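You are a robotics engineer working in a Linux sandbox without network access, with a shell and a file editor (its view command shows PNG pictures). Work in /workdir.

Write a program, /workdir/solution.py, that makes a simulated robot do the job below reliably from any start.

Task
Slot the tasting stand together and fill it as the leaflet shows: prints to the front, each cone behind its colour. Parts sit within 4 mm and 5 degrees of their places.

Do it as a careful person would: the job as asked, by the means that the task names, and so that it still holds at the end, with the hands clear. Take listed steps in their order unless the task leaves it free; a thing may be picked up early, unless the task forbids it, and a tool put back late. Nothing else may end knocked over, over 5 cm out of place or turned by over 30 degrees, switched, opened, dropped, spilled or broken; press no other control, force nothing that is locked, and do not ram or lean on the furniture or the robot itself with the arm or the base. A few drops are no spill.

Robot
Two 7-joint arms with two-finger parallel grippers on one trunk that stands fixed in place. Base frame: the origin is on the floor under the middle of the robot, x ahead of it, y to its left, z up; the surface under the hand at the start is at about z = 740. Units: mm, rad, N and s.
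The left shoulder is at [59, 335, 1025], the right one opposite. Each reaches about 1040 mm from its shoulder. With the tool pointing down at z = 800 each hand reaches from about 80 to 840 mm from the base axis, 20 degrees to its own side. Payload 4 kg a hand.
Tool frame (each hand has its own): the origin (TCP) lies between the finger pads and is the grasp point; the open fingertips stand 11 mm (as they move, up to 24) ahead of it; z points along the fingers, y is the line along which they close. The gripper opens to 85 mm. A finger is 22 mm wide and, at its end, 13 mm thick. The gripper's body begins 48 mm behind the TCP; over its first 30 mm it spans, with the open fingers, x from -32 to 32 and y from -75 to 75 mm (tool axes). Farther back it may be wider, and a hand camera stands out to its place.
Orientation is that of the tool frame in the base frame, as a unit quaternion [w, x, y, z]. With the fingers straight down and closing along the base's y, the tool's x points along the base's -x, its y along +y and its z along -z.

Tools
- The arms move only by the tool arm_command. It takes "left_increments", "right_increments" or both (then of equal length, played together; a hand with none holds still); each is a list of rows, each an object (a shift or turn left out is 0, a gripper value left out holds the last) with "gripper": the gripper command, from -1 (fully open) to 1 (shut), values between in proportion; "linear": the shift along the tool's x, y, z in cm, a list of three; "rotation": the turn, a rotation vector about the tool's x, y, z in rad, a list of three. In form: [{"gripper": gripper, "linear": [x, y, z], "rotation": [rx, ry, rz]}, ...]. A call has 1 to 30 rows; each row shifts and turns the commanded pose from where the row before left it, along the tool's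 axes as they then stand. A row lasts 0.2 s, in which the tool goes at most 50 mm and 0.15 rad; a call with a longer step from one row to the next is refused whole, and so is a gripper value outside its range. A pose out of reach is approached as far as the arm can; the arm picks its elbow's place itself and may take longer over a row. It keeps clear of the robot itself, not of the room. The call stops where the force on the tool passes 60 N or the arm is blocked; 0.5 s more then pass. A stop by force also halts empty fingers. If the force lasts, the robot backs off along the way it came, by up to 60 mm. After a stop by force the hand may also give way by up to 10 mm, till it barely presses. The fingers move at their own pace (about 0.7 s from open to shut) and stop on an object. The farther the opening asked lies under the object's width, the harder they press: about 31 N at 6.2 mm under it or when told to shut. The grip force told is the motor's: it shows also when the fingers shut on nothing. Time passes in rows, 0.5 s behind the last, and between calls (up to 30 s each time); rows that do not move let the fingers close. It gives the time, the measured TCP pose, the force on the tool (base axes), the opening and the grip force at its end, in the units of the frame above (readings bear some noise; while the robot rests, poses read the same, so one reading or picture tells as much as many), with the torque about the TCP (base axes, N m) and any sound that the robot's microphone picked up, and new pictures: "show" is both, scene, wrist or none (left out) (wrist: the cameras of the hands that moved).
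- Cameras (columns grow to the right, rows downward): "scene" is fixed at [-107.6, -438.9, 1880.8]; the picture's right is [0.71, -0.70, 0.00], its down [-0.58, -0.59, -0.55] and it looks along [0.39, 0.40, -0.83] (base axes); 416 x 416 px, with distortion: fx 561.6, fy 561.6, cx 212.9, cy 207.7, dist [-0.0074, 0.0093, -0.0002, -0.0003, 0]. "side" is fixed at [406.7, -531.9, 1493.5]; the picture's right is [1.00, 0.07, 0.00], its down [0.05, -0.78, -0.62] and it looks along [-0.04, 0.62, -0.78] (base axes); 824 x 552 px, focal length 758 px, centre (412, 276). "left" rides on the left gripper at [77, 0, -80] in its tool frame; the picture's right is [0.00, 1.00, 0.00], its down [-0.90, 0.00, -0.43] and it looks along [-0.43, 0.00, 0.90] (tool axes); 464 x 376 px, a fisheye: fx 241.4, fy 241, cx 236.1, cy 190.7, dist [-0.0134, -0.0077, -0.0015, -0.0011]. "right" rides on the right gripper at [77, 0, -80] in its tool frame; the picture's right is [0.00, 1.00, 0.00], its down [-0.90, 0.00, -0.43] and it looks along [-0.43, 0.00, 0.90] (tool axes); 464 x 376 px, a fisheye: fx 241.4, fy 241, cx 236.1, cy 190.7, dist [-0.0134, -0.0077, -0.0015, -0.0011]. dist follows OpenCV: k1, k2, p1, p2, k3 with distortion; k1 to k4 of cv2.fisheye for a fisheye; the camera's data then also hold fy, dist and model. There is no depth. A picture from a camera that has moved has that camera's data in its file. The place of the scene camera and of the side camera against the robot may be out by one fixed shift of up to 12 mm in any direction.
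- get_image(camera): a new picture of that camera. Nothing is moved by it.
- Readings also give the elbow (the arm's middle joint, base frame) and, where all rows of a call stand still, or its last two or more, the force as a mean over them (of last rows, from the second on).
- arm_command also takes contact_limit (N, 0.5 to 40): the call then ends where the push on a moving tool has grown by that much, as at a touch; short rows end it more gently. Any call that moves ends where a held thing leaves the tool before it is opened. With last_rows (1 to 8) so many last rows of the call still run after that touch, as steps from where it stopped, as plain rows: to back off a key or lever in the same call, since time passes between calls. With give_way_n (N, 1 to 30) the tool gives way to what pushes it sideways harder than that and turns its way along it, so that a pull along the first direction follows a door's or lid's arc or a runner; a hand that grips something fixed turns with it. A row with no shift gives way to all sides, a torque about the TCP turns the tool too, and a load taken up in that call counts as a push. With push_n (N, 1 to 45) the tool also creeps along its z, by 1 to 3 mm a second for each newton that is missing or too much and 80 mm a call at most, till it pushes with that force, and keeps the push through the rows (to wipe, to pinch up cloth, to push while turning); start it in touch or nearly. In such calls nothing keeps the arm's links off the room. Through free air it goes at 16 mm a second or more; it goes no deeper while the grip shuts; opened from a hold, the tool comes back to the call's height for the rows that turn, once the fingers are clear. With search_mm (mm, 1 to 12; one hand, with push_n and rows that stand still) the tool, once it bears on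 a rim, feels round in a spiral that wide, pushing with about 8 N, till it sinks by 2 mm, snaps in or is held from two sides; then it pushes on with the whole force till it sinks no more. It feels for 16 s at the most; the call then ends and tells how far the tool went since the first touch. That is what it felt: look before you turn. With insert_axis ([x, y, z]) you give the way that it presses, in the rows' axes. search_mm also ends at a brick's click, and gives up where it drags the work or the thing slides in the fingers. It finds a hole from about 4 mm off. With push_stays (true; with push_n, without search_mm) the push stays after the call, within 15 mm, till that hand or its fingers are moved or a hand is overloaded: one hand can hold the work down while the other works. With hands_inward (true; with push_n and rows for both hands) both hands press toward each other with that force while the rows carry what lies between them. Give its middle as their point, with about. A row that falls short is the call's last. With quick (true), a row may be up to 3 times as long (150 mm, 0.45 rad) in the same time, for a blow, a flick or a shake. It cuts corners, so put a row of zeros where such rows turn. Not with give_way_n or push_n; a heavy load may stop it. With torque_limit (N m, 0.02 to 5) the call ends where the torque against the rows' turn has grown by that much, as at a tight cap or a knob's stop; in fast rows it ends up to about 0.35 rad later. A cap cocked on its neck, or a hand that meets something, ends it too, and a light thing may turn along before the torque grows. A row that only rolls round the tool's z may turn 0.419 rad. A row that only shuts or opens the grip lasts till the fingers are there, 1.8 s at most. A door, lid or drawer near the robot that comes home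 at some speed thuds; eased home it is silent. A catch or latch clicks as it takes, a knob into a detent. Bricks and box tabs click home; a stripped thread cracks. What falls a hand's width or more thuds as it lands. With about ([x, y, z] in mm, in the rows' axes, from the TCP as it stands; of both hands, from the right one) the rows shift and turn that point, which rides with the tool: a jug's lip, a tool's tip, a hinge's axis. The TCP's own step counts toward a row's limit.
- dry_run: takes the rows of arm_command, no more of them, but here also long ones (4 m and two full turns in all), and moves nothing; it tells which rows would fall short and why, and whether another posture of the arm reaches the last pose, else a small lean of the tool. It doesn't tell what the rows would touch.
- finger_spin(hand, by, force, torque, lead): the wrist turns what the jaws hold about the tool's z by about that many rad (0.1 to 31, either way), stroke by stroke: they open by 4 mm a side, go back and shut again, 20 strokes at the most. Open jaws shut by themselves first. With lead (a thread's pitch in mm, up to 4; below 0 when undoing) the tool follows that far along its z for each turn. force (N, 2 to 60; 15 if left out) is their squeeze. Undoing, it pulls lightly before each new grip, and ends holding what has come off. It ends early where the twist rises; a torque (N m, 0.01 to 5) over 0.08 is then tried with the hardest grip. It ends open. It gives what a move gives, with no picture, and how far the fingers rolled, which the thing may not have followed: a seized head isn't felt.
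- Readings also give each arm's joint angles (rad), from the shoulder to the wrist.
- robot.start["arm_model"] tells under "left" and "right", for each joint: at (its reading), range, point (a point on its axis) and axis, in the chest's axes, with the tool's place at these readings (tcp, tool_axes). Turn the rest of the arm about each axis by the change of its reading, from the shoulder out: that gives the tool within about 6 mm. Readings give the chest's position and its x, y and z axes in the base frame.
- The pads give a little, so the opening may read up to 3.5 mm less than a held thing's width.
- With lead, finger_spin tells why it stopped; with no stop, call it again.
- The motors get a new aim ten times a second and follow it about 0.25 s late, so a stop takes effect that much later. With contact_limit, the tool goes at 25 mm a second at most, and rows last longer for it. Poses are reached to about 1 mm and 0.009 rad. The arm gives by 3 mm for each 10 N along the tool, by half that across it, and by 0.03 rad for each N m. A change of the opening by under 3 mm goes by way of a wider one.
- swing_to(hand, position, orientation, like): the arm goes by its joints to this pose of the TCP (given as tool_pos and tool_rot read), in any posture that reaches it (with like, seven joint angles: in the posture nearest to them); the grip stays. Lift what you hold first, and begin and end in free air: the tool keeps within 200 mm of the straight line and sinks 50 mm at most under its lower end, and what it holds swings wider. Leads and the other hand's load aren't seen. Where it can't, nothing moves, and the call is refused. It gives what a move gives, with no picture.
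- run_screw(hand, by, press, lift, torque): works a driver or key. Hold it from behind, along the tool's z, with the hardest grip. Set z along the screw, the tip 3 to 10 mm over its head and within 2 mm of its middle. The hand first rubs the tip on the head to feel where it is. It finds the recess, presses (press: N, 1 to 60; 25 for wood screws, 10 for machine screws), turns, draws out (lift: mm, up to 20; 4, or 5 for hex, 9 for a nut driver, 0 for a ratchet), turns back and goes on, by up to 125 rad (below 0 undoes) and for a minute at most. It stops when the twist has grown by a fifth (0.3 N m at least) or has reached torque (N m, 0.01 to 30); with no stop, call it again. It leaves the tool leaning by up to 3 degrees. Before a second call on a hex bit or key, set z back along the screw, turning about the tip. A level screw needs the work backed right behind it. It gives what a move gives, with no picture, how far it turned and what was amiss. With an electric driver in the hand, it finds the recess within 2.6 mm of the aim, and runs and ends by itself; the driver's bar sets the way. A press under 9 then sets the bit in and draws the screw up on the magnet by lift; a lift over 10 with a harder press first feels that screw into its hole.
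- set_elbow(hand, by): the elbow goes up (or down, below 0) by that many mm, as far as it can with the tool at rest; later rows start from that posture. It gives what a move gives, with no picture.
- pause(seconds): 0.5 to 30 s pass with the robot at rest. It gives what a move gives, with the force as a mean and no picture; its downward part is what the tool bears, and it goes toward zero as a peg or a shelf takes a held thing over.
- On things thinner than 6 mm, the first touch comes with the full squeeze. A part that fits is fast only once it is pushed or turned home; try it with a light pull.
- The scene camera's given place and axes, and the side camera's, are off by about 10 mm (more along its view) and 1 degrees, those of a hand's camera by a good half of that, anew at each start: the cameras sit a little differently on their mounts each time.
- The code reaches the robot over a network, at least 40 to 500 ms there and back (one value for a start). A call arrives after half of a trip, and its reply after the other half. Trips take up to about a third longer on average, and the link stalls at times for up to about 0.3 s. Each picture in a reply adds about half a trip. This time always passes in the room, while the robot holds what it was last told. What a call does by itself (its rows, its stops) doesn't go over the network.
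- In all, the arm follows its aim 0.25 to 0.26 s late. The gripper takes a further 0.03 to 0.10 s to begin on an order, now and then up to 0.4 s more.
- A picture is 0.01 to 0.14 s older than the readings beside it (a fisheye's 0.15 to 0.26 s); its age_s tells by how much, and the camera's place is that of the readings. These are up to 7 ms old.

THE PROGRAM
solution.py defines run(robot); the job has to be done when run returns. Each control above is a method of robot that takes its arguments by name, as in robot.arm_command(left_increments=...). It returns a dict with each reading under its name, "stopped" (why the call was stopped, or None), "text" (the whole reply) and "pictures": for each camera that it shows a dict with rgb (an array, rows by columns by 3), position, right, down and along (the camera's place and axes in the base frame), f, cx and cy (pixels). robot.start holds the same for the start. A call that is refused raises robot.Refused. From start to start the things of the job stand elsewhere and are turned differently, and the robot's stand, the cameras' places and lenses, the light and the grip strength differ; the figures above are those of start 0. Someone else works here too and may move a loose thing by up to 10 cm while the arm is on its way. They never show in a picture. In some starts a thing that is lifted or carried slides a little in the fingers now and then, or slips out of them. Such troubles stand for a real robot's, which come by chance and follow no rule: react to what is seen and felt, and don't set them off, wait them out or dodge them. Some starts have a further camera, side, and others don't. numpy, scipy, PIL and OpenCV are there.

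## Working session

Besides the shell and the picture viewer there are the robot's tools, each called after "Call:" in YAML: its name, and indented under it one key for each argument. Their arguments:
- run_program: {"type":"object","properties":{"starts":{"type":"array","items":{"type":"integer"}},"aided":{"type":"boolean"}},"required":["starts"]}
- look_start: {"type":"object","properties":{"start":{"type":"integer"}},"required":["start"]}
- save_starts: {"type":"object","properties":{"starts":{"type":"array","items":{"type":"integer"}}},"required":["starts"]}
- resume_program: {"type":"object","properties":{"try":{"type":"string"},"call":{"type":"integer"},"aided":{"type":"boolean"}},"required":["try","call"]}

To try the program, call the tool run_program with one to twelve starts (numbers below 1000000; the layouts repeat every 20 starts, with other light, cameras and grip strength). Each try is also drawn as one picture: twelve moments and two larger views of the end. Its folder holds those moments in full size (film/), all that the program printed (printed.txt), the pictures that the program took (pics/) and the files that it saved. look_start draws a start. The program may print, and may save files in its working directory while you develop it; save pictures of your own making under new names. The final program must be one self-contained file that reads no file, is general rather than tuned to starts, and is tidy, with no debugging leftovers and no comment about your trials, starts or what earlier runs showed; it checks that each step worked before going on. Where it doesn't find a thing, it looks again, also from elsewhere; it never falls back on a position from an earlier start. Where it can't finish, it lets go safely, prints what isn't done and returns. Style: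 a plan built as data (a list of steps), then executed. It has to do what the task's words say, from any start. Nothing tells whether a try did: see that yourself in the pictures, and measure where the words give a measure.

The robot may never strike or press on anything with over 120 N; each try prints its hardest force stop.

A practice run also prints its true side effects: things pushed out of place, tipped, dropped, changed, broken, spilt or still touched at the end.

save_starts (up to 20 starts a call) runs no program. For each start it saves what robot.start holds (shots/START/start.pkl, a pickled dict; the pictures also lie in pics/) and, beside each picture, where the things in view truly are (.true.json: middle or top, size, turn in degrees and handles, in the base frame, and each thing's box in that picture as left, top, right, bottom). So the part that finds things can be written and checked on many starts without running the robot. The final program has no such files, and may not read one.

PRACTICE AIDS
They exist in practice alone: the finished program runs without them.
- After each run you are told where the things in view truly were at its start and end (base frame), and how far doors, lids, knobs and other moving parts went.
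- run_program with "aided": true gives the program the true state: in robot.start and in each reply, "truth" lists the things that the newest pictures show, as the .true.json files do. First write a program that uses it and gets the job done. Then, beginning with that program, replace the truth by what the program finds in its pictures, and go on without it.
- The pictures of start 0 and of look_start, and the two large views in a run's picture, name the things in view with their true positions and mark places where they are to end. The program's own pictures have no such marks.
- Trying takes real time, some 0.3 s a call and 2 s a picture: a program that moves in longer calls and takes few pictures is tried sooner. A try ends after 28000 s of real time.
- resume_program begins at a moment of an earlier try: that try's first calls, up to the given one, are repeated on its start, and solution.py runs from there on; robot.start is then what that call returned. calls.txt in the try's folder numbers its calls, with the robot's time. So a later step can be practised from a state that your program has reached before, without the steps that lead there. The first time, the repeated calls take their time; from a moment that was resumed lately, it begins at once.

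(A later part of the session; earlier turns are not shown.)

```bash
cd /workdir/dev; cat p4_arm.py
```

```text
# ---------------------------------------------------------------- the arms

FULL_OPENING = 85.0
LONGEST_REACH = 722.0
ROW_TURN = 0.14
SLIDE = 18.0
HOVER = SLIDE + 8
LOW_THINGS, TALL_THINGS = TABLE + 55, TABLE + 140
ROBOT = Boxes.of([(-90, 70, -70, 70, TABLE, 1900)] + [(0, 120, y - 60, y + 60, TABLE, 940) for y in (-330, 330)])
TABLE_TOP = Boxes.of([(-200, 1200, -1200, 1200, TABLE - 100, TABLE)])


class Trouble(Exception):
    """A step didn't work out."""


class Blocked(Trouble):
    """A hand met something on its way."""


class Moved(Trouble):
    """A thing isn't where it was last seen."""

    def __init__(self, name):
        super().__init__("the %s isn't where it was" % name)
        self.name = name


class Lost(Trouble):
    """The held part has left the hand."""

    def __init__(self, name):
        super().__init__("the %s slipped out of the hand" % name)
        self.name = name


def pointing(position, yaw, lean=0.0):
    """A tool pose with the fingers down, leaning by lean towards the heading yaw."""
    return shift(*position) @ turn(z=yaw) @ turn(y=180 - lean)


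def finger_reach(opening):
    """How far the fingertips stand ahead of the TCP."""
    return math.sqrt(57.1 ** 2 - (opening / 2 - 4.9) ** 2) - 32.8


def gripper_value(opening):
    return float(np.clip(1 - 2 * opening / FULL_OPENING, -1, 1))


def gripper_boxes(opening):
    half, tip = opening / 2, finger_reach(opening)
    spans = [(-32, 32, -60, 60, -78, -48), (-40, 40, -46, 46, -170, -78), (-58, -28, -22, 22, -127, -82),
             (38, 88, -48, 48, -185, -128), (84, 100, -22, 22, -125, -86)]
    for side in (-1, 1):
        spans += [(-11, 11, side * half, side * (half + 13), tip - 28, tip),
                  (-14, 14, side * half, side * (half + 32), tip - 58, tip - 28),
                  (-19, 19, side * 8, side * (half + 14), -48, tip - 50),
                  (-18, 18, side * 56, side * 78, -97, -35)]
    return Boxes.join([Boxes.of(spans), Boxes.of([(-17, 17, -17, 17, -36, -2)]).at(MOUNT)])


def between(start, end, yaw=None, step=30.0):
    """Poses along a straight line, turning by yaw about the vertical and by the rest as the tool leans."""
    if yaw is None:
        yaw = swing_angle(start, end)
    rest = rotation_vector(inverse(start) @ turn(z=-yaw) @ end)
    line = end[:3, 3] - start[:3, 3]
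    count = max(1, math.ceil(np.linalg.norm(line) / step),
                math.ceil((abs(math.radians(yaw)) + np.linalg.norm(rest)) / ROW_TURN))
    return [frame(start[:3, 3] + share * line, (turn(z=share * yaw) @ start)[:3, :3] @ rotation_matrix(share * rest))
            for share in np.arange(1, count + 1) / count]


def swing_angle(start, end):
    return wrap(math.degrees(math.atan2(end[1, 1], end[0, 1]) - math.atan2(start[1, 1], start[0, 1])))


def rows_through(start, poses):
    rows = []
    for pose in poses:
        twist = to_twist(inverse(start) @ pose)
        rows.append({"linear": (twist[:3] / 10).tolist(), "rotation": twist[3:].tolist()})
        start = pose
    return rows


class Arm:
    """One arm: its kinematics, its latest readings and what it holds."""

    def __init__(self, name, start):
        model = start["arm_model"][name]
        chest = frame(start["chest position"], np.array(start["chest axes"]).T)
        self.name, self.side = name, 1 if name == "left" else -1
        self.axes = unit(model["axis"]) @ chest[:3, :3].T
        self.points = carry(chest, model["point"])
        self.rest, self.limits = np.array(model["at"]), np.array(model["range"])
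        self.rest_tool = chest @ frame(model["tcp"], np.array(model["tool_axes"]).T)
        self.wrist = carry(inverse(self.rest_tool), self.points[5])
        self.camera = Camera()
        self.bias = np.zeros(3)
        self.load = self.grip = self.source = None
        self.held_opening = 0.0
        self.read(start)
        self.mount_readings = []

    def read(self, reply):
        w, x, y, z = reply[self.name + "_tool_rot"]
        self.reading = np.array(reply[self.name + "_tool_pos"], float)
        self.tool = frame(self.reading + self.bias, Rotation.from_quat([x, y, z, w]).as_matrix())
        self.joints = np.array(reply[self.name + "_joint angles"], float)
        self.opening = float(reply[self.name + "_grip_width"])
        self.force = np.array(reply[self.name + "_force"], float)
        if self.load:
            self.load.pose = self.tool @ inverse(self.grip)

    def chain(self, joints):
        """The tool's pose, and a point and the axis of each joint."""
        rotation, origin = np.eye(3), np.zeros(3)
        points, axes = np.empty((7, 3)), np.empty((7, 3))
        for index, (point, axis, angle) in enumerate(zip(self.points, self.axes, joints - self.rest)):
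            points[index], axes[index] = rotation @ point + origin, rotation @ axis
            rotation = rotation @ rotation_matrix(axis * angle)
            origin = points[index] - rotation @ point
        return frame(origin, rotation) @ self.rest_tool, points, axes

    def follow(self, joints, goal, rounds=3, fixed=None):
        """The joints after the least motion that brings the tool to the goal, or None."""
        for _ in range(rounds + 1):
            tool, points, axes = self.chain(joints)
            error = np.concatenate([(goal[:3, 3] - tool[:3, 3]) / 300,
                                    cv2.Rodrigues(goal[:3, :3] @ tool[:3, :3].T)[0][:, 0]])
            if np.linalg.norm(error) < 0.004:
                return joints
            jacobian = np.vstack([np.cross(axes, tool[:3, 3] - points).T / 300, axes.T])
            if fixed is not None:
                jacobian[:, fixed] = 0
            step = jacobian.T @ np.linalg.solve(jacobian @ jacobian.T + 1e-4 * np.eye(6), error)
            joints = joints + step / max(1.0, np.abs(step).max() / 0.5)
        return None

    def stretch(self, tool):
        """The distance from the shoulder to the wrist."""
        return float(np.linalg.norm(carry(tool, self.wrist) - self.points[1]))

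    def to_limits(self, joints):
        return float(min((joints - self.limits[:, 0]).min(), (self.limits[:, 1] - joints).min()))

    def posture(self, tool):
        """The joints for a tool pose with the elbow straight up, or None."""
        if not 270 < self.stretch(tool) < LONGEST_REACH:
            return None
        towards = carry(tool, self.wrist) - self.points[1]
        joints = np.array([math.atan2(towards[1], towards[0]) * self.axes[0, 2], 0.6, 0, 1.3, 0, 1.2, 0])
        joints[6] = math.radians(swing_angle(self.chain(joints)[0], tool)) * np.sign(self.chain(joints)[2][6, 2])
        joints = self.follow(joints, tool, 25, fixed=2)
        if joints is None:
            return None
        joints = np.radians(wrap(np.degrees(joints)))
        return joints if self.to_limits(joints) > 0.12 else None

    def links(self, joints):
        tool, points, _ = self.chain(joints)
        return Boxes.join([Boxes.around(points[1], points[3], 50), Boxes.around(points[3], points[5], 48),
                           Boxes.around(points[5], carry(tool, (0, 0, -200)), 44)])

    def boxes(self):
        return Boxes.join([self.links(self.joints), gripper_boxes(self.opening).at(self.tool)])


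class Cell:
    """The robot and what it knows of the things around it."""

    def __init__(self, robot):
        self.robot = robot
        self.arms = [Arm(name, robot.start) for name in ("left", "right")]
        self.things = {}
        self.placed = set()
        self.calibrated = False

    def other(self, arm):
        return self.arms[arm is self.arms[0]]

    def is_taken(self, name):
        return name in self.placed or any(arm.load and arm.load.name == name for arm in self.arms)

    def things_but(self, names):
        return [thing for name, thing in self.things.items() if name not in names]

    def obstacles(self, *ignored):
        return Boxes.join([ROBOT, TABLE_TOP]
                          + [thing.boxes() for thing in self.things.values() if thing not in ignored])

    def screens(self, *ignored):
        """What may stand in the way of a camera."""
        return Boxes.join(thing.boxes() for thing in self.things.values()
                          if thing not in ignored and thing.name not in ("leaflet", "unseen things"))

    def take(self, reply):
        for arm in self.arms:
            arm.read(reply)
        return reply

    def check_loads(self):
        for arm in self.arms:
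            if arm.load and arm.opening < 0.5 * arm.held_opening:
                part, arm.load = arm.load, None
                raise Lost(part.name)

    def look(self, arm):
        """A picture from the hand at rest; the camera's place also tells the small error of the tool's reading."""
        reply = self.take(self.robot.arm_command(**{arm.name + "_increments": [{}] * 2}, show="wrist"))
        self.check_loads()
        picture = reply["pictures"][arm.name]
        if not self.calibrated:
            arm.mount_readings.append(arm.tool[:3, :3].T @ (picture["position"] - arm.reading))
            arm.camera.mount[:3, 3] = np.mean(arm.mount_readings[-4:], axis=0)
        view = View(arm.camera, picture)
        arm.bias = view.tool[:3, 3] - arm.reading
        arm.read(reply)
        if arm.camera.white is None:
            arm.camera.white = view.table_colour()
        view.robot = Boxes.join([gripper_boxes(arm.opening).at(arm.tool), self.other(arm).boxes()])
        return view

    # ---- moves

    def command(self, arm, rows, **options):
        """Play the rows; returns why they were stopped, or None."""
        for first in range(0, len(rows), 30):
            reply = self.take(self.robot.arm_command(**{arm.name + "_increments": rows[first:first + 30]}, **options))
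            self.check_loads()
            if reply["stopped"]:
                return reply["stopped"]
        return None

    def straight(self, arm, goal, step=30.0, **options):
        return self.command(arm, rows_through(arm.tool, between(arm.tool, goal, step=step)) + [{}, {}], **options)

    def nudge(self, arm, offset, step=5.0, **options):
        """Shift the commanded pose by an offset in base axes."""
        count = max(1, math.ceil(np.linalg.norm(offset) / step))
        row = {"linear": (arm.tool[:3, :3].T @ np.asarray(offset, float) / count / 10).tolist()}
        return self.command(arm, [row] * count + [{}, {}], **options)

    def settle(self, arm, goal, tolerance, point=(0, 0, 0)):
        """Go to a nearby pose, then take out the error left at a point of the tool by small shifts alone."""
        distance, angle = gap(arm.tool, goal)
        stopped = (distance > 3 or angle > 0.5) and self.straight(arm, goal, 8.0, contact_limit=6)
        for _ in range(4):
            if stopped or np.linalg.norm(arm.force) > 8:
                raise Blocked("the %s hand met something" % arm.name)
            error = carry(goal, point) - carry(arm.tool, point)
            if np.linalg.norm(error[:2]) < tolerance and abs(error[2]) < 3 * tolerance:
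                return
            stopped = self.nudge(arm, error, contact_limit=6)

    def set_opening(self, arm, opening):
        self.command(arm, [{"gripper": gripper_value(opening)}, {}])

    def open_safely(self, arm, opening):
        """Set the opening, first taking the hand away if the fingers would have no room."""
        if abs(arm.opening - opening) > 2:
            around = Boxes.join([self.obstacles(), self.other(arm).boxes()])
            if gripper_boxes(opening).at(arm.tool).clearance(around) < 4:
                self.park(arm)
            self.set_opening(arm, opening)

    # ---- routes

    def margins(self, arm, joints, tool, hand, obstacles, rival):
        """How far the hand keeps from the obstacles, the forearm from the things, and both from the other arm."""
        moved, links = hand.at(tool), arm.links(joints)
        return np.array([moved.clearance(obstacles, 10), links[1:].clearance(obstacles[len(ROBOT.centres):], 10),
                         Boxes.join([moved, links]).clearance(rival, 15)])

    def trace(self, arm, joints, poses, scene, least):
        """The joints at the end of the poses, or None if a limit or an obstacle is in the way."""
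        track, spare = [], min(0.03, arm.to_limits(joints) - 0.02)
        for pose in poses:
            joints = arm.follow(joints, pose, 5) if arm.stretch(pose) < LONGEST_REACH + 6 else None
            if joints is None or arm.to_limits(joints) < spare:
                return None
            track.append(joints)
        if all(np.all(self.margins(arm, angles, pose, *scene) >= least) for pose, angles in zip(poses, track)):
            return joints
        return None

    def route(self, arm, goal, floor):
        """The poses of a way up, across over the floor height and down to the goal, or None."""
        start, hand = arm.tool, self.hand_boxes(arm)
        obstacles = self.obstacles(arm.load)
        scene = hand, obstacles, self.other(arm).boxes()
        beneath = Boxes.join([obstacles, Boxes.of([(150, 1200, -1200, 1200, TABLE, floor)])])
        rises = sorted(((up, down) for up in range(0, 271, 30) for down in range(0, 271, 30)), key=sum)
        least = self.margins(arm, arm.joints, start, *scene) - 2
        least[0] = min(least[0], hand.at(goal).clearance(obstacles) - 2)
        yaw, heads = swing_angle(start, goal), {}
        for up, down in rises:
            first, last = shift(z=up) @ start, shift(z=down) @ goal
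            if (arm.stretch(last) > LONGEST_REACH or last[2, 3] > max(1160, goal[2, 3])
                    or min(hand.at(pose).clearance(beneath) for pose in (first, last)) < 10):
                continue
            if up not in heads:
                head = between(start, first) if up else []
                heads[up] = head, self.trace(arm, arm.joints, head, scene, least)
            head, raised = heads[up]
            if raised is None:
                continue
            for turning in (yaw, yaw - math.copysign(360, yaw)):
                across = between(first, last, turning)
                if any(hand.at(pose).clearance(beneath) < 10 for pose in across[::-3]):
                    break
                arrived = self.trace(arm, raised, across, scene, (8, *least[1:]))
                tail = between(last, goal) if down else []
                if arrived is not None and self.trace(arm, arrived, tail, scene, least) is not None:
                    return head + across + tail
        return None

    def hand_boxes(self, arm):
        """The hand and its load, with room for the load to slide down between the pads."""
        hand = gripper_boxes(arm.opening)
        if not arm.load:
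            return hand
        return Boxes.join([hand] + [arm.load.shape.boxes.at(inverse(arm.grip) @ shift(z=-slide))
                                    for slide in (0, SLIDE)])

    def try_travel(self, arm, goal):
        poses = next(filter(None, (self.route(arm, goal, floor) for floor in (TALL_THINGS, LOW_THINGS))), None)
        if poses is None:
            return False
        stopped = self.command(arm, rows_through(arm.tool, poses) + [{}, {}])
        if stopped or gap(arm.tool, goal)[0] > 12:
            raise Blocked("the %s arm didn't get through" % arm.name)
        return True

    def travel(self, arm, goal):
        """Go to a pose through free air, if need be with the other arm parked and by way of the own parking place."""
        if self.try_travel(arm, goal):
            return
        other = self.other(arm)
        if not any(self.park(mover) and self.try_travel(arm, goal) for mover in (other, arm, other)):
            raise Trouble("no free way for the %s arm" % arm.name)

    def park(self, arm):
        """Take the arm out to its own side, high up and with its wrist unwound; tells whether it got there."""
        places = [np.array([x, arm.side * y, 1090.0]) for x, y in ((290, 640), (400, 560), (450, 400))]
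        if np.linalg.norm(arm.tool[:3, 3] - places[0]) > 20:
            yaws = [180 + arm.side * 50 + extra for extra in (0, -60, 60, -120, 120)]
            if not any(self.try_travel(arm, pointing(place, yaw)) for place in places for yaw in yaws):
                return False
        self.raise_elbow(arm)
        return True

    def raise_elbow(self, arm):
        joints = arm.posture(arm.tool)
        if joints is not None and abs(arm.joints[2]) > 0.3 and abs(joints[6] - arm.joints[6]) < 2:
            x, y, z, w = Rotation.from_matrix(arm.tool[:3, :3]).as_quat()
            try:
                self.take(self.robot.swing_to(hand=arm.name, position=arm.reading.tolist(),
                                              orientation=[w, x, y, z], like=joints.tolist()))
            except self.robot.Refused:
                pass

    def aim(self, arm, target, distance, yaw, lean):
        """The tool pose from which the camera sees the target a little over the picture's middle."""
        tool = pointing((0, 0, 0), yaw, lean)
        tool[:3, 3] = np.asarray(target) - carry(tool @ MOUNT, (0, -0.1 * distance, distance))
        return tool

    def is_free(self, arm, tool, margin=15.0):
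        joints = arm.posture(tool)
        if joints is None:
            return False
        hand = self.hand_boxes(arm).at(tool)
        return (hand.clearance(self.obstacles(arm.load)) > margin
                and Boxes.join([hand, arm.links(joints)]).clearance(self.other(arm).boxes()) > 25)

    def go_to_any(self, arm, poses):
        """Go to the first of the poses that the arm can get to; tells whether there was one."""
        free = (tool for tool in poses if self.is_free(arm, tool))
        return any(self.try_travel(arm, tool) for tool in islice(free, 5))
```

```bash
cd /workdir/dev; cat p5_survey.py
```

```text
# ---------------------------------------------------------------- finding the things

WORK_AREA = (180, 760, -520, 520)
RACK_PITCH = 42.0
RACK_BOARDS = ("sign board", "rear side board", "front side board", "label rail")
CARRIER_HOLES = (-113.5, -37.8, 37.8, 113.5)
ON_TABLE = freedom(10, 10, 0.02, 0.002, 0.002, 5)
IN_RACK = freedom(8, 3, 1, 3, 0.3, 2)
UPRIGHT = freedom(8, 8, 1.5, 1, 1, 0.01)


def around(pose, reach):
    x, y = pose[:2, 3]
    return x - reach, x + reach, y - reach, y + reach


def borne_out(cell, thing, views, play, guesses=(), least=0.55, reaches=(8, 5, 3, 2)):
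    """Fit the thing from its pose and, unless that does well, from other guesses too.

    If the views bear out none of the fits, the thing keeps its pose.
    """
    before, screens, fits = thing.pose, cell.screens(thing), []
    for guess in [before, *guesses]:
        thing.pose = guess
        support = fit(thing, views, screens, play, reaches)
        fits.append((sum(share * count for share, count in support) * (0.85 if fits else 1), overall(support), thing.pose))
        if fits[0][1] > 0.8:
            break
    _, share, pose = max(fits, key=lambda entry: entry[0])
    thing.pose = pose if share >= least else before
    return share >= least


def look_over(cell, point, yaw=0.0):
    """A view from high above a point of the table, with the free hand that gets there best."""
    point = np.array([point[0], point[1], TABLE])
    for arm in sorted(cell.arms, key=lambda arm: -arm.side * point[1]):
        if not arm.load:
            cell.open_safely(arm, FULL_OPENING)
            towards = unit((arm.points[1] - point) * (1, 1, 0))
            poses = [shift(*(closer * towards)) @ cell.aim(arm, point, distance, yaw + extra, -10)
                     for closer in (0, 60, 120, 180) for distance in (400, 350) for extra in (0, 30, -30)]
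            if cell.go_to_any(arm, poses) or cell.park(cell.other(arm)) and cell.go_to_any(arm, poses):
                return [cell.look(arm)]
    return []


def look_at(cell, point, bearing, distance=260.0):
    """A slanting view of a point by a free hand, along a bearing (degrees) or close to it."""
    for arm in sorted(cell.arms, key=lambda arm: -arm.side * point[1]):
        if not arm.load:
            cell.open_safely(arm, FULL_OPENING)
            poses = [cell.aim(arm, point, distance + further, bearing + extra + flip, lean)
                     for extra in (0, 25, -25, 50, -50) for further in (0, 50)
                     for flip, lean in ((0, 20), (0, 8), (180, -58))]
            if cell.go_to_any(arm, poses) or cell.park(cell.other(arm)) and cell.go_to_any(arm, poses):
                return [cell.look(arm)]
    return []


def overview(cell):
    """A view of the table from high above with each hand."""
    for arm in cell.arms:
        cell.set_opening(arm, FULL_OPENING)
    views = []
    for arm in sorted(cell.arms, key=lambda arm: arm.side * arm.tool[1, 3]):
        cell.go_to_any(arm, [pointing((400, arm.side * y, 1080), yaw, -10) for y in (190, 250) for yaw in (0, 20, -20)])
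        views.append(cell.look(arm))
    return views


def find_plinth(cell, views, area):
    """The plinth, turned the way that its slots and pocket bear out best, and what stands on it."""
    known = cell.things.get("plinth")
    others = cell.screens(known, *(cell.things[name] for name in cell.placed))
    score, pose = search(views, PLINTH_MARKS, area, range(0, 180, 4), others)
    if score < 0.25:
        return []
    ways = [Thing("plinth", PLINTH, pose @ turn(z=angle)) for angle in (0, 180)]
    support = {way: overall(fit(way, views, others, ON_TABLE, (10, 6, 4, 2))) for way in ways}
    plinth = min(ways, key=lambda way: gap(way.pose, known.pose)[1]) if cell.placed else max(ways, key=support.get)
    if cell.calibrated and support[plinth] < 0.3:
        return []
    return [plinth] + [cell.things[name].moved(plinth.pose @ inverse(known.pose)) for name in cell.placed]


def far_edge(plinth):
    return plinth.pose[0, 3] + plinth.boxes().extents[0, 0]


def find_leaflet(cell, views, area):
    score, pose = search(views, LEAFLET_MARKS, area, range(-98, -81, 4), cell.screens())
    return [Thing("leaflet", LEAFLET, pose)] if score > 0.4 else []


def find_rack(cell, views, area):
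    """The rack and the boards still in it, from the sign at its back."""
    waiting = [name for name in RACK_BOARDS if not cell.is_taken(name)]
    marks = SIGN_MARKS if "rear side board" in waiting else SIGN_MARKS[:-1]
    score, pose = search(views, marks, area, range(-180, 180, 4))
    if score < 0.55:
        return []
    sign = Thing("sign board", SIGN, pose @ shift(z=THICK))
    rack = RACK.boxes.at(pose @ shift(y=-1.5 * RACK_PITCH))
    if overall(fit(sign, views, rack, freedom(8, 8, 1, 0.5, 0.3, 4))) < 0.3:
        return []
    found = sign.pose @ shift(0, -1.5 * RACK_PITCH, -THICK)
    if "rack" in cell.things:
        before = cell.things["rack"].pose
        found = min((found, sign.pose @ turn(z=180) @ shift(0, -1.5 * RACK_PITCH, -THICK)),
                    key=lambda way: gap(way, before)[1])
        return [cell.things[name].moved(found @ inverse(before)) for name in waiting + ["rack"]]
    shapes = (SIGN, SIDE, SIDE, make_rail(CONE_COLOURS))
    return [Thing("rack", RACK, found)] + [Thing(name, shape, sign.pose @ shift(y=-row * RACK_PITCH))
                                           for row, (name, shape) in enumerate(zip(RACK_BOARDS, shapes))]


def find_shelf(cell, views, area):
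    score, pose = search(views, SHELF_MARKS, area, range(0, 180, 3))
    if score < 0.45:
        return []
    shelf = Thing("cone shelf", SHELF, pose @ shift(z=14))
    others = cell.screens(cell.things.get("cone shelf"), cell.things.get("shelf rest"))
    if overall(fit(shelf, views, others, ON_TABLE)) < 0.35:
        return []
    return [shelf, Thing("shelf rest", SHELF_REST, shelf.pose @ shift(z=-14))]


def find_cones(cell, views, area):
    """The carrier, by the row of cones still in it, and which cone stands where."""
    colours = [colour for colour in CONE_COLOURS if not cell.is_taken(colour + " cone")]
    known = cell.things.get("carrier")
    others = cell.screens(known, *(cell.things.get(colour + " cone") for colour in colours))
    if known:
        holes = [(inverse(known.pose) @ cell.things[colour + " cone"].pose)[0, 3] for colour in colours]
        yaws = heading(known.pose) + (np.arange(-45, 46, 3) if len(holes) > 1 else np.zeros(1))
    else:
        holes, yaws = CARRIER_HOLES, range(0, 180, 3)
    row = [(points + (x, 0, 0), paint, weight / len(holes))
           for x in holes for points, paint, weight in cone_marks("cone")]
    score, carrier = search(views, row, area, yaws, others)
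    table = [[search(views, cone_marks(colour), around(carrier @ shift(x), 8), [0], others, 2.0) for x in holes]
             for colour in colours]
    order = max(permutations(range(len(holes))), key=lambda order: sum(row[k][0] for row, k in zip(table, order)))
    cones = [Thing(colour + " cone", Cone(colour), row[k][1] @ shift(z=85 - CONE_SUNK))
             for colour, row, k in zip(colours, table, order)]
    if score < 0.3 or min(overall(fit(cone, views, others, UPRIGHT, (6, 4, 3))) for cone in cones) < 0.3:
        return []
    errors = np.array([(inverse(carrier) @ cone.pose)[:2, 3] - (holes[k], 0) for cone, k in zip(cones, order)])
    slope, aside = np.polyfit(np.take(holes, order), errors[:, 1], 1) if len(cones) > 1 else (0.0, errors[0, 1])
    carrier = carrier @ shift(errors[:, 0].mean(), aside) @ turn(z=math.degrees(slope))
    return cones + [Thing("carrier", CARRIER, carrier)]


def find_pot(cell, views, area):
    """Of the places where something like toothpicks shows, the one where the pot's edges do too."""
    others = cell.screens(cell.things.get("toothpick pot"))
    best, found = 0.0, []
    for score, pose in islice(peaks(views, POT_MARKS, area, [0], others), 6):
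        pot = Thing("toothpick pot", Pot(), pose)
        support = overall(fit(pot, views, others, UPRIGHT, (5, 3, 2)))
        dbg('   pot?', round(score, 2), round(support, 2), pose[:2, 3])
        if score > 0.5 and support > 0.52 and score * support ** 2 > best:
            best, found = score * support ** 2, [pot]
    return found


def locate(cell, name, finder, views, area):
    """Find a thing and those that go with it; while it doesn't show, add views from other places."""
    x0, x1, y0, y1 = area
    for along, across, yaw in ((0.5, 0.75, 0), (0.5, 0.25, 0), (0.75, 0.5, 60), (0.25, 0.5, -60), (None,) * 3):
        found = finder(cell, views, area) if views else []
        if found:
            cell.things.update((thing.name, thing) for thing in found)
            return
        if yaw is not None:
            views += look_over(cell, (x0 + along * (x1 - x0), y0 + across * (y1 - y0)), yaw)
    raise Trouble("can't find the " + name)


def calibrate(cell):
    """Look at the plinth from all sides with each hand, and so learn where the cameras really sit."""
    plinth, views = cell.things["plinth"], []
    middle = carry(plinth.pose, (0, 0, PLINTH_TOP))
    for arm in cell.arms:
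        cell.park(cell.other(arm))
        towards = unit((arm.points[1] - middle) * (1, 1, 0))
        for yaw, lean, aside in ((0, 15, 0), (90, -25, 0), (180, -10, 90), (180, 10, -90), (270, -20, 0)):
            target = middle + carry(turn(z=yaw), (0, aside, 0))
            poses = [shift(*(closer * towards)) @ cell.aim(arm, target, distance, yaw + extra, lean)
                     for closer in (0, 50, 100, 150) for distance in (255, 285) for extra in (0, -20, 20)]
            if cell.go_to_any(arm, poses):
                views.append(cell.look(arm))
    cell.calibrated = True
    cameras, start, results = [arm.camera for arm in cell.arms], plinth.pose, []
    for angle in (0, 180):
        plinth.pose = start @ turn(z=angle)
        for camera in cameras:
            camera.offset = np.eye(4)
        support = fit(plinth, views, Boxes.of([]), freedom(20, 20, 0.1, 0.01, 0.01, 5),
                      (36, 28, 20, 14, 9, 5, 3, 2, 1.5), cameras)
        results.append((support, plinth.pose, [camera.offset for camera in cameras]))
    support, plinth.pose, offsets = max(results, key=lambda result: overall(result[0]))
    for camera, offset in zip(cameras, offsets):
        camera.offset = offset
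        if sum(view.camera is camera and share > 0.6 and count > 40 for view, (share, count) in zip(views, support)) < 3:
            raise Trouble("the pictures of the plinth don't agree")
    return views


def read_prints(cell):
    """Turn the rail's and the sign's frames so that their prints are in front; returns the labels' order."""
    rack, rail, sign = (cell.things[name] for name in ("rack", "label rail", "sign board"))
    views = look_at(cell, carry(rack.pose, (0, 0, 60)), heading(rack.pose) + 90)
    before = sign.pose
    borne_out(cell, sign, views, freedom(8, 8, 0.3, 0.1, 0.1, 3))
    for name in ("rack", *RACK_BOARDS[1:]):
        cell.things[name].pose = sign.pose @ inverse(before) @ cell.things[name].pose
    views = [view for view in views if unit(carry(inverse(rail.pose), view.eye))[1] < -0.25]

    def shares(part, paint, xs, zs):
        return max((view.share(paint, carry(part.pose, grid(xs, [-THICK / 2], zs))) for view in views), default=0.0)

    labels = np.array([[shares(rail, colour, x + np.arange(-15, 16, 5), (28, 33, 38)) for x in HOLES]
                       for colour in CONE_COLOURS])
    plain, lettered = (shares(sign, paint, np.arange(-90, 91, 2), np.arange(92, 112, 2)) for paint in ("red", "gold"))
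    dbg('labels', labels.round(2).tolist(), 'sign', plain, lettered)
    if plain > 0.9 and lettered < 0.01:
        sign.pose = sign.pose @ turn(z=180)
    if views and labels.max() < 0.15:
        rail.pose = rail.pose @ turn(z=180)
    order = max(permutations(range(4)), key=lambda rows: labels[rows, range(4)].sum())
    colours = [CONE_COLOURS[row] for row in order] if labels[order, range(4)].mean() > 0.3 else CONE_COLOURS
    rail.shape = make_rail(colours)
    return colours


def survey(cell):
    """Find all the things of the job; returns the labels' order."""
    cell.things = {"unseen things": Thing("unseen things", UNSEEN, np.eye(4))}
    views = overview(cell)
    locate(cell, "plinth", find_plinth, views, WORK_AREA)
    x, y = far_edge(cell.things["plinth"]), cell.things["plinth"].pose[1, 3]
    cell.things["leaflet"] = Thing("leaflet", LEAFLET, shift(x + 20, y, TABLE) @ turn(z=-90))
    views += calibrate(cell)
    x, y = far_edge(cell.things["plinth"]), cell.things["plinth"].pose[1, 3]
    cell.things.update((thing.name, thing) for thing in find_leaflet(cell, views, (x, x + 200, y - 120, y + 120)))
    for name, finder in (("board rack", find_rack), ("cone shelf", find_shelf), ("cones", find_cones),
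                         ("toothpick pot", find_pot)):
        locate(cell, name, finder, views, WORK_AREA)
    del cell.things["unseen things"]
    return read_prints(cell)


def find_again(cell, name):
    """Look for a thing near the place where it was last seen."""
    finders = {"plinth": find_plinth, "cone shelf": find_shelf, "toothpick pot": find_pot}
    finder = finders.get(name, find_rack if name in RACK_BOARDS else find_cones)
    pose = cell.things[{find_rack: "sign board", find_cones: "carrier"}.get(finder, name)].pose
    views = look_over(cell, pose[:2, 3], 30) + look_over(cell, pose[:2, 3] - (90, 0), -30)
    try:
        locate(cell, name, finder, views, around(pose, 140))
    except Trouble:
        locate(cell, name, finder, views, WORK_AREA)
```

```bash
cd /workdir/dev; cat p6_job.py p7_hands.py
```

```text
# ---------------------------------------------------------------- the plan

LEANS = (0, -15, 15, -30, 30)
ANY_TURN = tuple(range(0, 360, 15))


@dataclass(eq=False)
class Kind:
    """How a kind of part is handled. The fingers close along its y."""
    width: float        # between the pads
    gape: float         # the opening on the way to it and from it
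    height: float       # of the point where it is held, over its origin
    bites: tuple        # how far the fingertips may reach past that point, the best first
    top: float          # its own height
    lift: float         # the rise that takes it clear of where it waits or sits
    depth: float        # how far over its seat it first meets the stand
    press: float        # the force that seats it; 0 for what just rests there
    symmetry: tuple     # the turns that leave it the same
    play: np.ndarray    # its freedom where it waits


@dataclass(eq=False)
class Step:
    part: str
    kind: Kind
    seat: np.ndarray    # in the plinth's frame
    halts: tuple = ()   # seats where it may change hands if no single hand can do the step


SIDE_KIND = Kind(THICK, 14, SHOULDER, (25, 11), 99, 32, TAB, 8, (0, 180), IN_RACK)
RAIL_KIND = Kind(THICK, 24, 38, (14, 10), 50, 46, 2 * NOTCH, 8, (0,), IN_RACK)
SIGN_KIND = Kind(THICK, 24, 110, (15,), 134, 46, 2 * NOTCH, 8, (0,), IN_RACK)
SHELF_KIND = Kind(52, 62, 3, (13, 9), THICK, 25, 9, 6, (0, 180), ON_TABLE)
CONE_KIND = Kind(2 * CONE_RADIUS, 56, CONE_HEIGHT, (23, 17, 11), CONE_HEIGHT, 85, CONE_SUNK, 0, ANY_TURN, UPRIGHT)
POT_KIND = Kind(2 * POT_RADIUS, 40, 31, (10, 5), 58, 30, POCKET_DEPTH, 5, ANY_TURN, UPRIGHT)

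SIDE_FOOT = PLINTH_TOP - TAB
HUNG = SIDE_FOOT + SHOULDER - 2 * NOTCH
SHELF_FOOT = SIDE_FOOT + SHOULDER


def make_plan(cell, colours):
    """The leaflet's steps. Cones go into every other hole first, which leaves the fingers the most room."""
    plinth, rack = cell.things["plinth"], cell.things["rack"]
    near, far = sorted((shift(x, SLOT_Y, SIDE_FOOT) @ turn(z=90) for x in (-SLOT_X, SLOT_X)),
                       key=lambda seat: gap(plinth.pose @ seat, rack.pose)[0])
    return [
        Step("front side board", SIDE_KIND, far, (near,)),
        Step("rear side board", SIDE_KIND, near),
        Step("label rail", RAIL_KIND, shift(0, SLOT_Y - NOTCH_Y, HUNG)),
        Step("cone shelf", SHELF_KIND, shift(0, SLOT_Y, SHELF_FOOT)),
        Step("sign board", SIGN_KIND, shift(0, SLOT_Y + NOTCH_Y, HUNG)),
        *[Step(colours[hole] + " cone", CONE_KIND, shift(HOLES[hole], SLOT_Y, SHELF_FOOT + THICK - CONE_SUNK))
          for hole in (0, 2, 1, 3)],
        Step("toothpick pot", POT_KIND, shift(*POCKET, PLINTH_TOP - POCKET_DEPTH)),
    ]


# ---------------------------------------------------------------- choosing a hand and a hold


@dataclass
class Choice:
    cost: float
    arm: Arm
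    grip: np.ndarray    # the tool in the part's frame
    standoff: float     # how far over its hold the hand stops to look
    take: np.ndarray    # the turn of the part's frame for picking it up
    seat: np.ndarray    # the part's place in the plinth's frame


def holds(kind):
    """The ways to hold a part, the best first: (cost, the tool in its frame, the standoff)."""
    flips = (0,) if 180 in kind.symmetry else (0, 180)
    return sorted(((abs(lean) / 12 + (kind.bites[0] - bite) / 8,
                    shift(z=kind.height) @ pointing((0, 0, 0), flip, lean) @ shift(z=bite - finger_reach(kind.width)),
                    kind.top - kind.height + bite + 22)
                   for lean in LEANS for flip in flips for bite in kind.bites), key=lambda hold: hold[0])


def finger_play(kind):
    return (kind.gape - kind.width) / 2 - 1.8


def evasion(tool, hand, obstacles, play):
    """The shift along the closing line, within the play, that keeps the hand clearest: (clearance, shift)."""
    best = (-np.inf, 0.0)
    for y in sorted(set(np.linspace(-play, play, 5)), key=abs):
        clearance = hand.at(tool @ shift(y=y)).clearance(obstacles, 5.0)
        if clearance > best[0] + 0.1:
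            best = (clearance, y)
        if clearance >= 5.0 or clearance < -2 * play:
            break
    return best


def release_height(tool, kind, obstacles):
    """How far over its seat a part that just rests there is let go, so that the fingers stay clear."""
    if kind.press:
        return 0.0
    hand = gripper_boxes(kind.gape)
    height = 0.0
    while height < 22:
        missing = 2.0 - hand.at(shift(z=height) @ tool).clearance(obstacles, 5.0)
        if missing <= 0:
            return height
        height += max(missing, 1.0)
    return 0.0


def strain(arm, tool, kind, rise, obstacles, play=0.0):
    """How awkward it is to come down on a pose from so far above; infinite if it can't be done."""
    top = shift(z=rise) @ tool
    if arm.stretch(top) > LONGEST_REACH:
        return np.inf
    hand = gripper_boxes(kind.gape)
    clearance = np.inf
    for height in (0, rise / 3, 2 * rise / 3, rise):
        clearance = min(clearance, evasion(shift(z=height) @ tool, hand, obstacles, play)[0])
        if clearance < 0.5:
            return np.inf
    postures = [arm.posture(pose) for pose in (tool, top)]
    if any(joints is None for joints in postures) or arm.links(postures[0])[1:].clearance(obstacles) < 15:
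        return np.inf
    return (max(arm.stretch(top) - 650, 0) / 25 + max(380 - arm.stretch(tool), 0) / 25 + (5 - clearance) / 2
            + 4 * max(abs(postures[0][6]) - 2.2, 0) + max(-arm.side * tool[1, 3] - 100, 0) / 60)


def easiest(options):
    """The least of (cost, angle) pairs, stopping at the first that costs next to nothing."""
    best = (np.inf, 0)
    for option in options:
        best = min(best, option)
        if best[0] < 0.05:
            break
    return best


def choose(cell, step):
    """The easiest way for one hand to take the part to its seat, or None."""
    part, plinth, kind = cell.things[step.part], cell.things["plinth"], step.kind
    obstacles = cell.obstacles(part)

    def placing(arm, grip, angle):
        tool = plinth.pose @ step.seat @ turn(z=angle) @ grip
        early = release_height(tool, kind, obstacles)
        return strain(arm, shift(z=early) @ tool, kind, kind.depth + HOVER - early, obstacles) + early / 4

    best = None
    for own, grip, standoff in holds(kind):
        for arm in cell.arms:
            if best and best.cost <= own:
                return best
            picking, take = easiest((strain(arm, part.pose @ turn(z=angle) @ grip, kind, max(standoff, kind.lift),
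                                            obstacles, finger_play(kind)), angle) for angle in kind.symmetry)
            if own + picking < (best.cost if best else np.inf):
                setting, put = easiest((placing(arm, grip, angle), angle) for angle in kind.symmetry)
                if own + picking + setting < (best.cost if best else np.inf):
                    best = Choice(own + picking + setting, arm, grip, standoff, turn(z=take), step.seat @ turn(z=put))
    return best


# ---------------------------------------------------------------- keeping track

IN_HAND = freedom(4, 0.7, 4, 1, 4, 0.7)
IN_SEAT = freedom(3, 3, 3, 3, 3, 1)
ROUND_IN_SEAT = freedom(3, 3, 3, 3, 3, 0.01)


def track_stand(cell, views):
    """Follow the plinth, and with it all that stands on it."""
    plinth = cell.things["plinth"]
    before = plinth.pose
    if not borne_out(cell, plinth, views, freedom(3, 3, 0.01, 0.001, 0.001, 1), least=0.4):
        raise Moved("plinth")
    for name in cell.placed:
        cell.things[name].pose = plinth.pose @ inverse(before) @ cell.things[name].pose


def track_load(cell, arm, views):
    """Follow the held part, which may have slid or turned between the pads."""
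    part = arm.load
    pads = shift(*carry(arm.grip, (0, 0, 12)))
    guesses = [shift(z=-slide) @ part.pose @ pads @ turn(y=pitch) @ inverse(pads)
               for slide in (0, 6, 12, 18, 24, -8) for pitch in (0, -6, 6)]
    if not borne_out(cell, part, views, IN_HAND, guesses[1:], 0.45):
        raise Trouble("can't make out the %s in the hand" % part.name)
    arm.grip = inverse(part.pose) @ arm.tool


def post_watcher(cell, arm, target):
    """Bring the other hand to where its camera looks at the held part along the closing line."""
    watcher, part = cell.other(arm), arm.load
    middle = carry(part.pose, (0, 0, 0))
    screens = Boxes.join([cell.screens(part), arm.boxes()])
    marks = carry(part.pose, part.shape.edges(carry(inverse(part.pose), watcher.tool[:3, 3]))[0])[::3]
    ranked = []
    for yaw in range(0, 360, 15):
        for lean in (10, 25, 40):
            for distance in (230, 280, 340):
                tool = cell.aim(watcher, middle, distance, yaw, lean)
                eye = carry(tool, MOUNT[:3, 3])
                if 330 < watcher.stretch(tool) < 700 and tool[2, 3] > TABLE + 90:
                    way, swing = gap(watcher.tool, tool)
                    ranked.append((distance / 250 - 2.5 * min(abs(unit(middle - eye) @ part.pose[:3, 1]), 0.75)
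                                   + way / 1500 + swing / 600 + 3 * screens.hide(eye, marks).mean(), tool))
    ranked.sort(key=lambda pair: pair[0])
    cell.open_safely(watcher, FULL_OPENING)
    hand = gripper_boxes(FULL_OPENING)
    sweep = Boxes.join(hand.at(shift(z=z) @ target @ arm.grip) for z in (0, 60))
    tools = [tool for _, tool in ranked if hand.at(tool).clearance(sweep) > 20]
    if cell.go_to_any(watcher, tools) or cell.park(watcher) and cell.go_to_any(watcher, tools):
        return [watcher]
    return []


# ---------------------------------------------------------------- picking up and putting down

FEELERS = ((0, 0), (0, 0), (0, 1), (0, -1), (1, 0), (-1, 0), (0.9, 0.9), (-0.9, -0.9), (0.9, -0.9), (-0.9, 0.9))


def approach(cell, step, choice):
    """Come down on the part, looking at it first from over the tall things and then from close by."""
    arm, part = choice.arm, cell.things[step.part]
    hold = part.pose @ choice.grip
    highs = [rise for rise in np.arange(TALL_THINGS + 40 - hold[2, 3], choice.standoff + 20, -20)
             if arm.stretch(shift(z=rise) @ hold) < LONGEST_REACH - 5]
    for rise in highs[:1] + [choice.standoff]:
        goal = shift(z=rise) @ part.pose @ choice.grip
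        if highs and rise == choice.standoff:
            cell.settle(arm, goal, 3.0)
        else:
            cell.travel(arm, goal)
        views = [cell.look(arm)]
        if not borne_out(cell, part, views, step.kind.play, least=0.45):
            raise Moved(part.name)
    for name in set(RACK_BOARDS) - cell.placed - {part.name} if part.name in RACK_BOARDS else ():
        borne_out(cell, cell.things[name], views, IN_RACK)


def pick_up(cell, step, choice):
    arm, kind, part = choice.arm, step.kind, cell.things[step.part]
    part.pose = part.pose @ choice.take
    cell.open_safely(arm, kind.gape)
    approach(cell, step, choice)
    hold = part.pose @ choice.grip
    hand, obstacles = gripper_boxes(kind.gape), cell.obstacles(part)
    over = shift(z=choice.standoff - 19) @ hold
    wide = evasion(over, hand, obstacles, 8.0)[1]
    aside = evasion(hold, hand, obstacles, finger_play(kind))[1]
    cell.settle(arm, shift(z=19) @ over @ shift(y=wide), 2.0)
    cell.settle(arm, over @ shift(y=wide), 1.5)
    cell.settle(arm, over @ shift(y=aside), 0.6)
    if cell.nudge(arm, (0, 0, hold[2, 3] - arm.tool[2, 3]), 3.0, contact_limit=5):
        raise Blocked("the fingers met something beside the " + part.name)
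    rows = rows_through(arm.tool, between(arm.tool, frame(hold[:3, 3], arm.tool[:3, :3]), step=1.0))
    rows[0]["gripper"] = gripper_value(kind.width + 3)
    cell.command(arm, rows + [{}, {"gripper": 1}, {}, {}])
    if not kind.width - 4.5 < arm.opening < kind.width + 2.5:
        cell.set_opening(arm, kind.gape)
        raise Moved(part.name)
    grip = inverse(part.pose) @ arm.tool
    grip[1, 3] = 0.0
    arm.load, arm.grip, arm.held_opening, arm.source = part, grip, arm.opening, part.pose
    cell.placed.discard(part.name)
    if cell.nudge(arm, (0, 0, kind.lift), 4.0, contact_limit=12):
        put_back(cell, arm, kind)
        raise Trouble("the %s doesn't come free" % part.name)


def seat_pose(cell, step, seat, views):
    """Where the part is to go: what hangs on the side boards goes by how they lean."""
    plinth = cell.things["plinth"]
    if step.kind not in (RAIL_KIND, SHELF_KIND, SIGN_KIND):
        return plinth.pose @ seat
    leans = []
    for side in (thing for thing in cell.things.values() if thing.shape is SIDE):
        borne_out(cell, side, views, freedom(0.5, 0.3, 0.5, 2, 0.2, 0.3), reaches=(5, 3, 2))
        x = carry(inverse(plinth.pose) @ side.pose, (0, 0, SHOULDER))[0]
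        leans.append(x - math.copysign(SLOT_X, x))
    dbg('   leans', np.round(leans, 2))
    return plinth.pose @ shift(x=np.mean(leans)) @ seat


def line_up(cell, step, choice, lookers, feeler):
    """Hold the part just over its seat, correcting by what the cameras see; returns the seat."""
    arm = choice.arm
    for _ in range(4):
        views = [cell.look(looker) for looker in lookers]
        track_stand(cell, views)
        track_load(cell, arm, views)
        target = seat_pose(cell, step, choice.seat, views) @ shift(*feeler)
        hover = shift(z=step.kind.depth + 3.5) @ target
        distance, angle = gap(arm.load.pose, hover)
        dbg('   off', to_twist(inverse(hover) @ arm.load.pose) * [1, 1, 1, 57.3, 57.3, 57.3])
        cell.settle(arm, hover @ arm.grip, 0.3 if distance < 6 else 1.0, inverse(arm.grip)[:3, 3])
        if distance < 3 and angle < 1.0:
            break
    return target


def lower(cell, step, arm, target):
    """Let the part down and tell whether it got to its seat; if not, lift it off again."""
    kind, part = step.kind, arm.load
    if not kind.press:
        early = release_height(target @ arm.grip, kind, cell.obstacles(part))
        dbg('   early', early)
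        for height in (12, 1):
            cell.settle(arm, shift(z=early + height) @ target @ arm.grip, 0.5, inverse(arm.grip)[:3, 3])
        return True
    cell.nudge(arm, (0, 0, target[2, 3] - part.pose[2, 3] - 4), 1.5, contact_limit=kind.press)
    short = part.pose[2, 3] - target[2, 3]
    dbg('   short', round(short, 1), (inverse(target) @ part.pose)[:2, 3])
    if short < 3:
        return True
    cell.nudge(arm, (0, 0, kind.depth + 4 - short), 3.0)
    return False


def let_go(cell, arm, kind):
    arm.load = None
    cell.command(arm, [{"gripper": gripper_value(kind.width + 3.5)}, {}, {"gripper": gripper_value(kind.gape)}, {}])
    cell.nudge(arm, (0, 0, kind.top - kind.height + kind.bites[0] + 15), 5.0, contact_limit=10)


def check_seated(cell, step, seat, lookers):
    part = cell.things[step.part]
    cell.placed.add(part.name)
    views = [cell.look(looker) for looker in lookers]
    track_stand(cell, views)
    target = part.pose = cell.things["plinth"].pose @ seat
    guesses = [shift(z=z) @ target @ turn(y=pitch) for z in (6, 12, 20) for pitch in (0, -4, 4)]
    seen = borne_out(cell, part, views, ROUND_IN_SEAT if step.kind.symmetry is ANY_TURN else IN_SEAT, guesses, 0.45)
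    middle = shift(z=step.kind.top / 2)
    distance, angle = gap(target @ middle, part.pose @ middle)
    dbg('   SEATED', part.name, seen, to_twist(inverse(target @ middle) @ part.pose @ middle) * [1, 1, 1, 57.3, 57.3, 57.3])
    if not seen or distance > 3.2 or angle > 4:
        cell.placed.discard(part.name)
        raise Trouble("the %s doesn't sit right" % part.name)


def put_down(cell, step, choice):
    arm = choice.arm
    target = cell.things["plinth"].pose @ choice.seat
    cell.travel(arm, shift(z=step.kind.depth + HOVER) @ target @ arm.grip)
    lookers = [arm] + post_watcher(cell, arm, target)
    if not any(lower(cell, step, arm, line_up(cell, step, choice, lookers, feeler)) for feeler in FEELERS):
        raise Trouble("the %s doesn't go in" % step.part)
    let_go(cell, arm, step.kind)
    check_seated(cell, step, choice.seat, lookers)


def put_back(cell, arm, kind):
    """Set the held part down where it came from, or else right where it is."""
    place = arm.source @ arm.grip
    if np.linalg.norm((place - arm.tool)[:2, 3]) > 5:
        cell.try_travel(arm, shift(z=kind.lift + SLIDE) @ place)
    cell.nudge(arm, (0, 0, TABLE - arm.load.pose[2, 3]), 2.0, contact_limit=5)
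    let_go(cell, arm, kind)


# ---------------------------------------------------------------- the job

ATTEMPTS = 5


def draw_back(cell):
    """Raise the hands that are down among the things."""
    for arm in cell.arms:
        if not arm.load and arm.tool[2, 3] < TALL_THINGS + 40:
            cell.nudge(arm, (0, 0, 45), contact_limit=15)


def perform(cell, step):
    """Do one step, looking and trying again where something goes wrong."""
    choice = trouble = None
    for _ in range(ATTEMPTS):
        try:
            if trouble:
                draw_back(cell)
            if isinstance(trouble, (Moved, Lost)):
                find_again(cell, trouble.name)
            if not (choice and choice.arm.load):
                choice = choose(cell, step) or change_hands(cell, step)
                dbg('   choice', choice.arm.name, round(choice.cost, 1), choice.grip[:3, 2], choice.standoff)
                pick_up(cell, step, choice)
            put_down(cell, step, choice)
            return
        except Trouble as error:
            dbg('TROUBLE', repr(error))
            trouble = error
    raise trouble


def change_hands(cell, step):
    """Take the part to a halt on its way; returns how to go on from there."""
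    for seat in step.halts:
        halt = Step(step.part, step.kind, seat)
        if choose(cell, halt):
            perform(cell, halt)
            choice = choose(cell, step)
            if choice:
                return choice
    raise Trouble("no hand can take the %s to its place" % step.part)


def run(robot):
    cell = Cell(robot)
    plan, done = [], 0
    try:
        plan = make_plan(cell, survey(cell))
        for step in plan:
            dbg('STEP', step.part)
            perform(cell, step)
            done += 1
        print("The stand is built and filled.")
    except Trouble as trouble:
        print("Stopped: %s. Not done: %s." % (trouble, ", ".join(step.part for step in plan[done:]) or "the whole job"))
        for arm in cell.arms:
            if arm.load:
                put_back(cell, arm, plan[done].kind)
    for arm in cell.arms + cell.arms[:1]:
        cell.park(arm)
```

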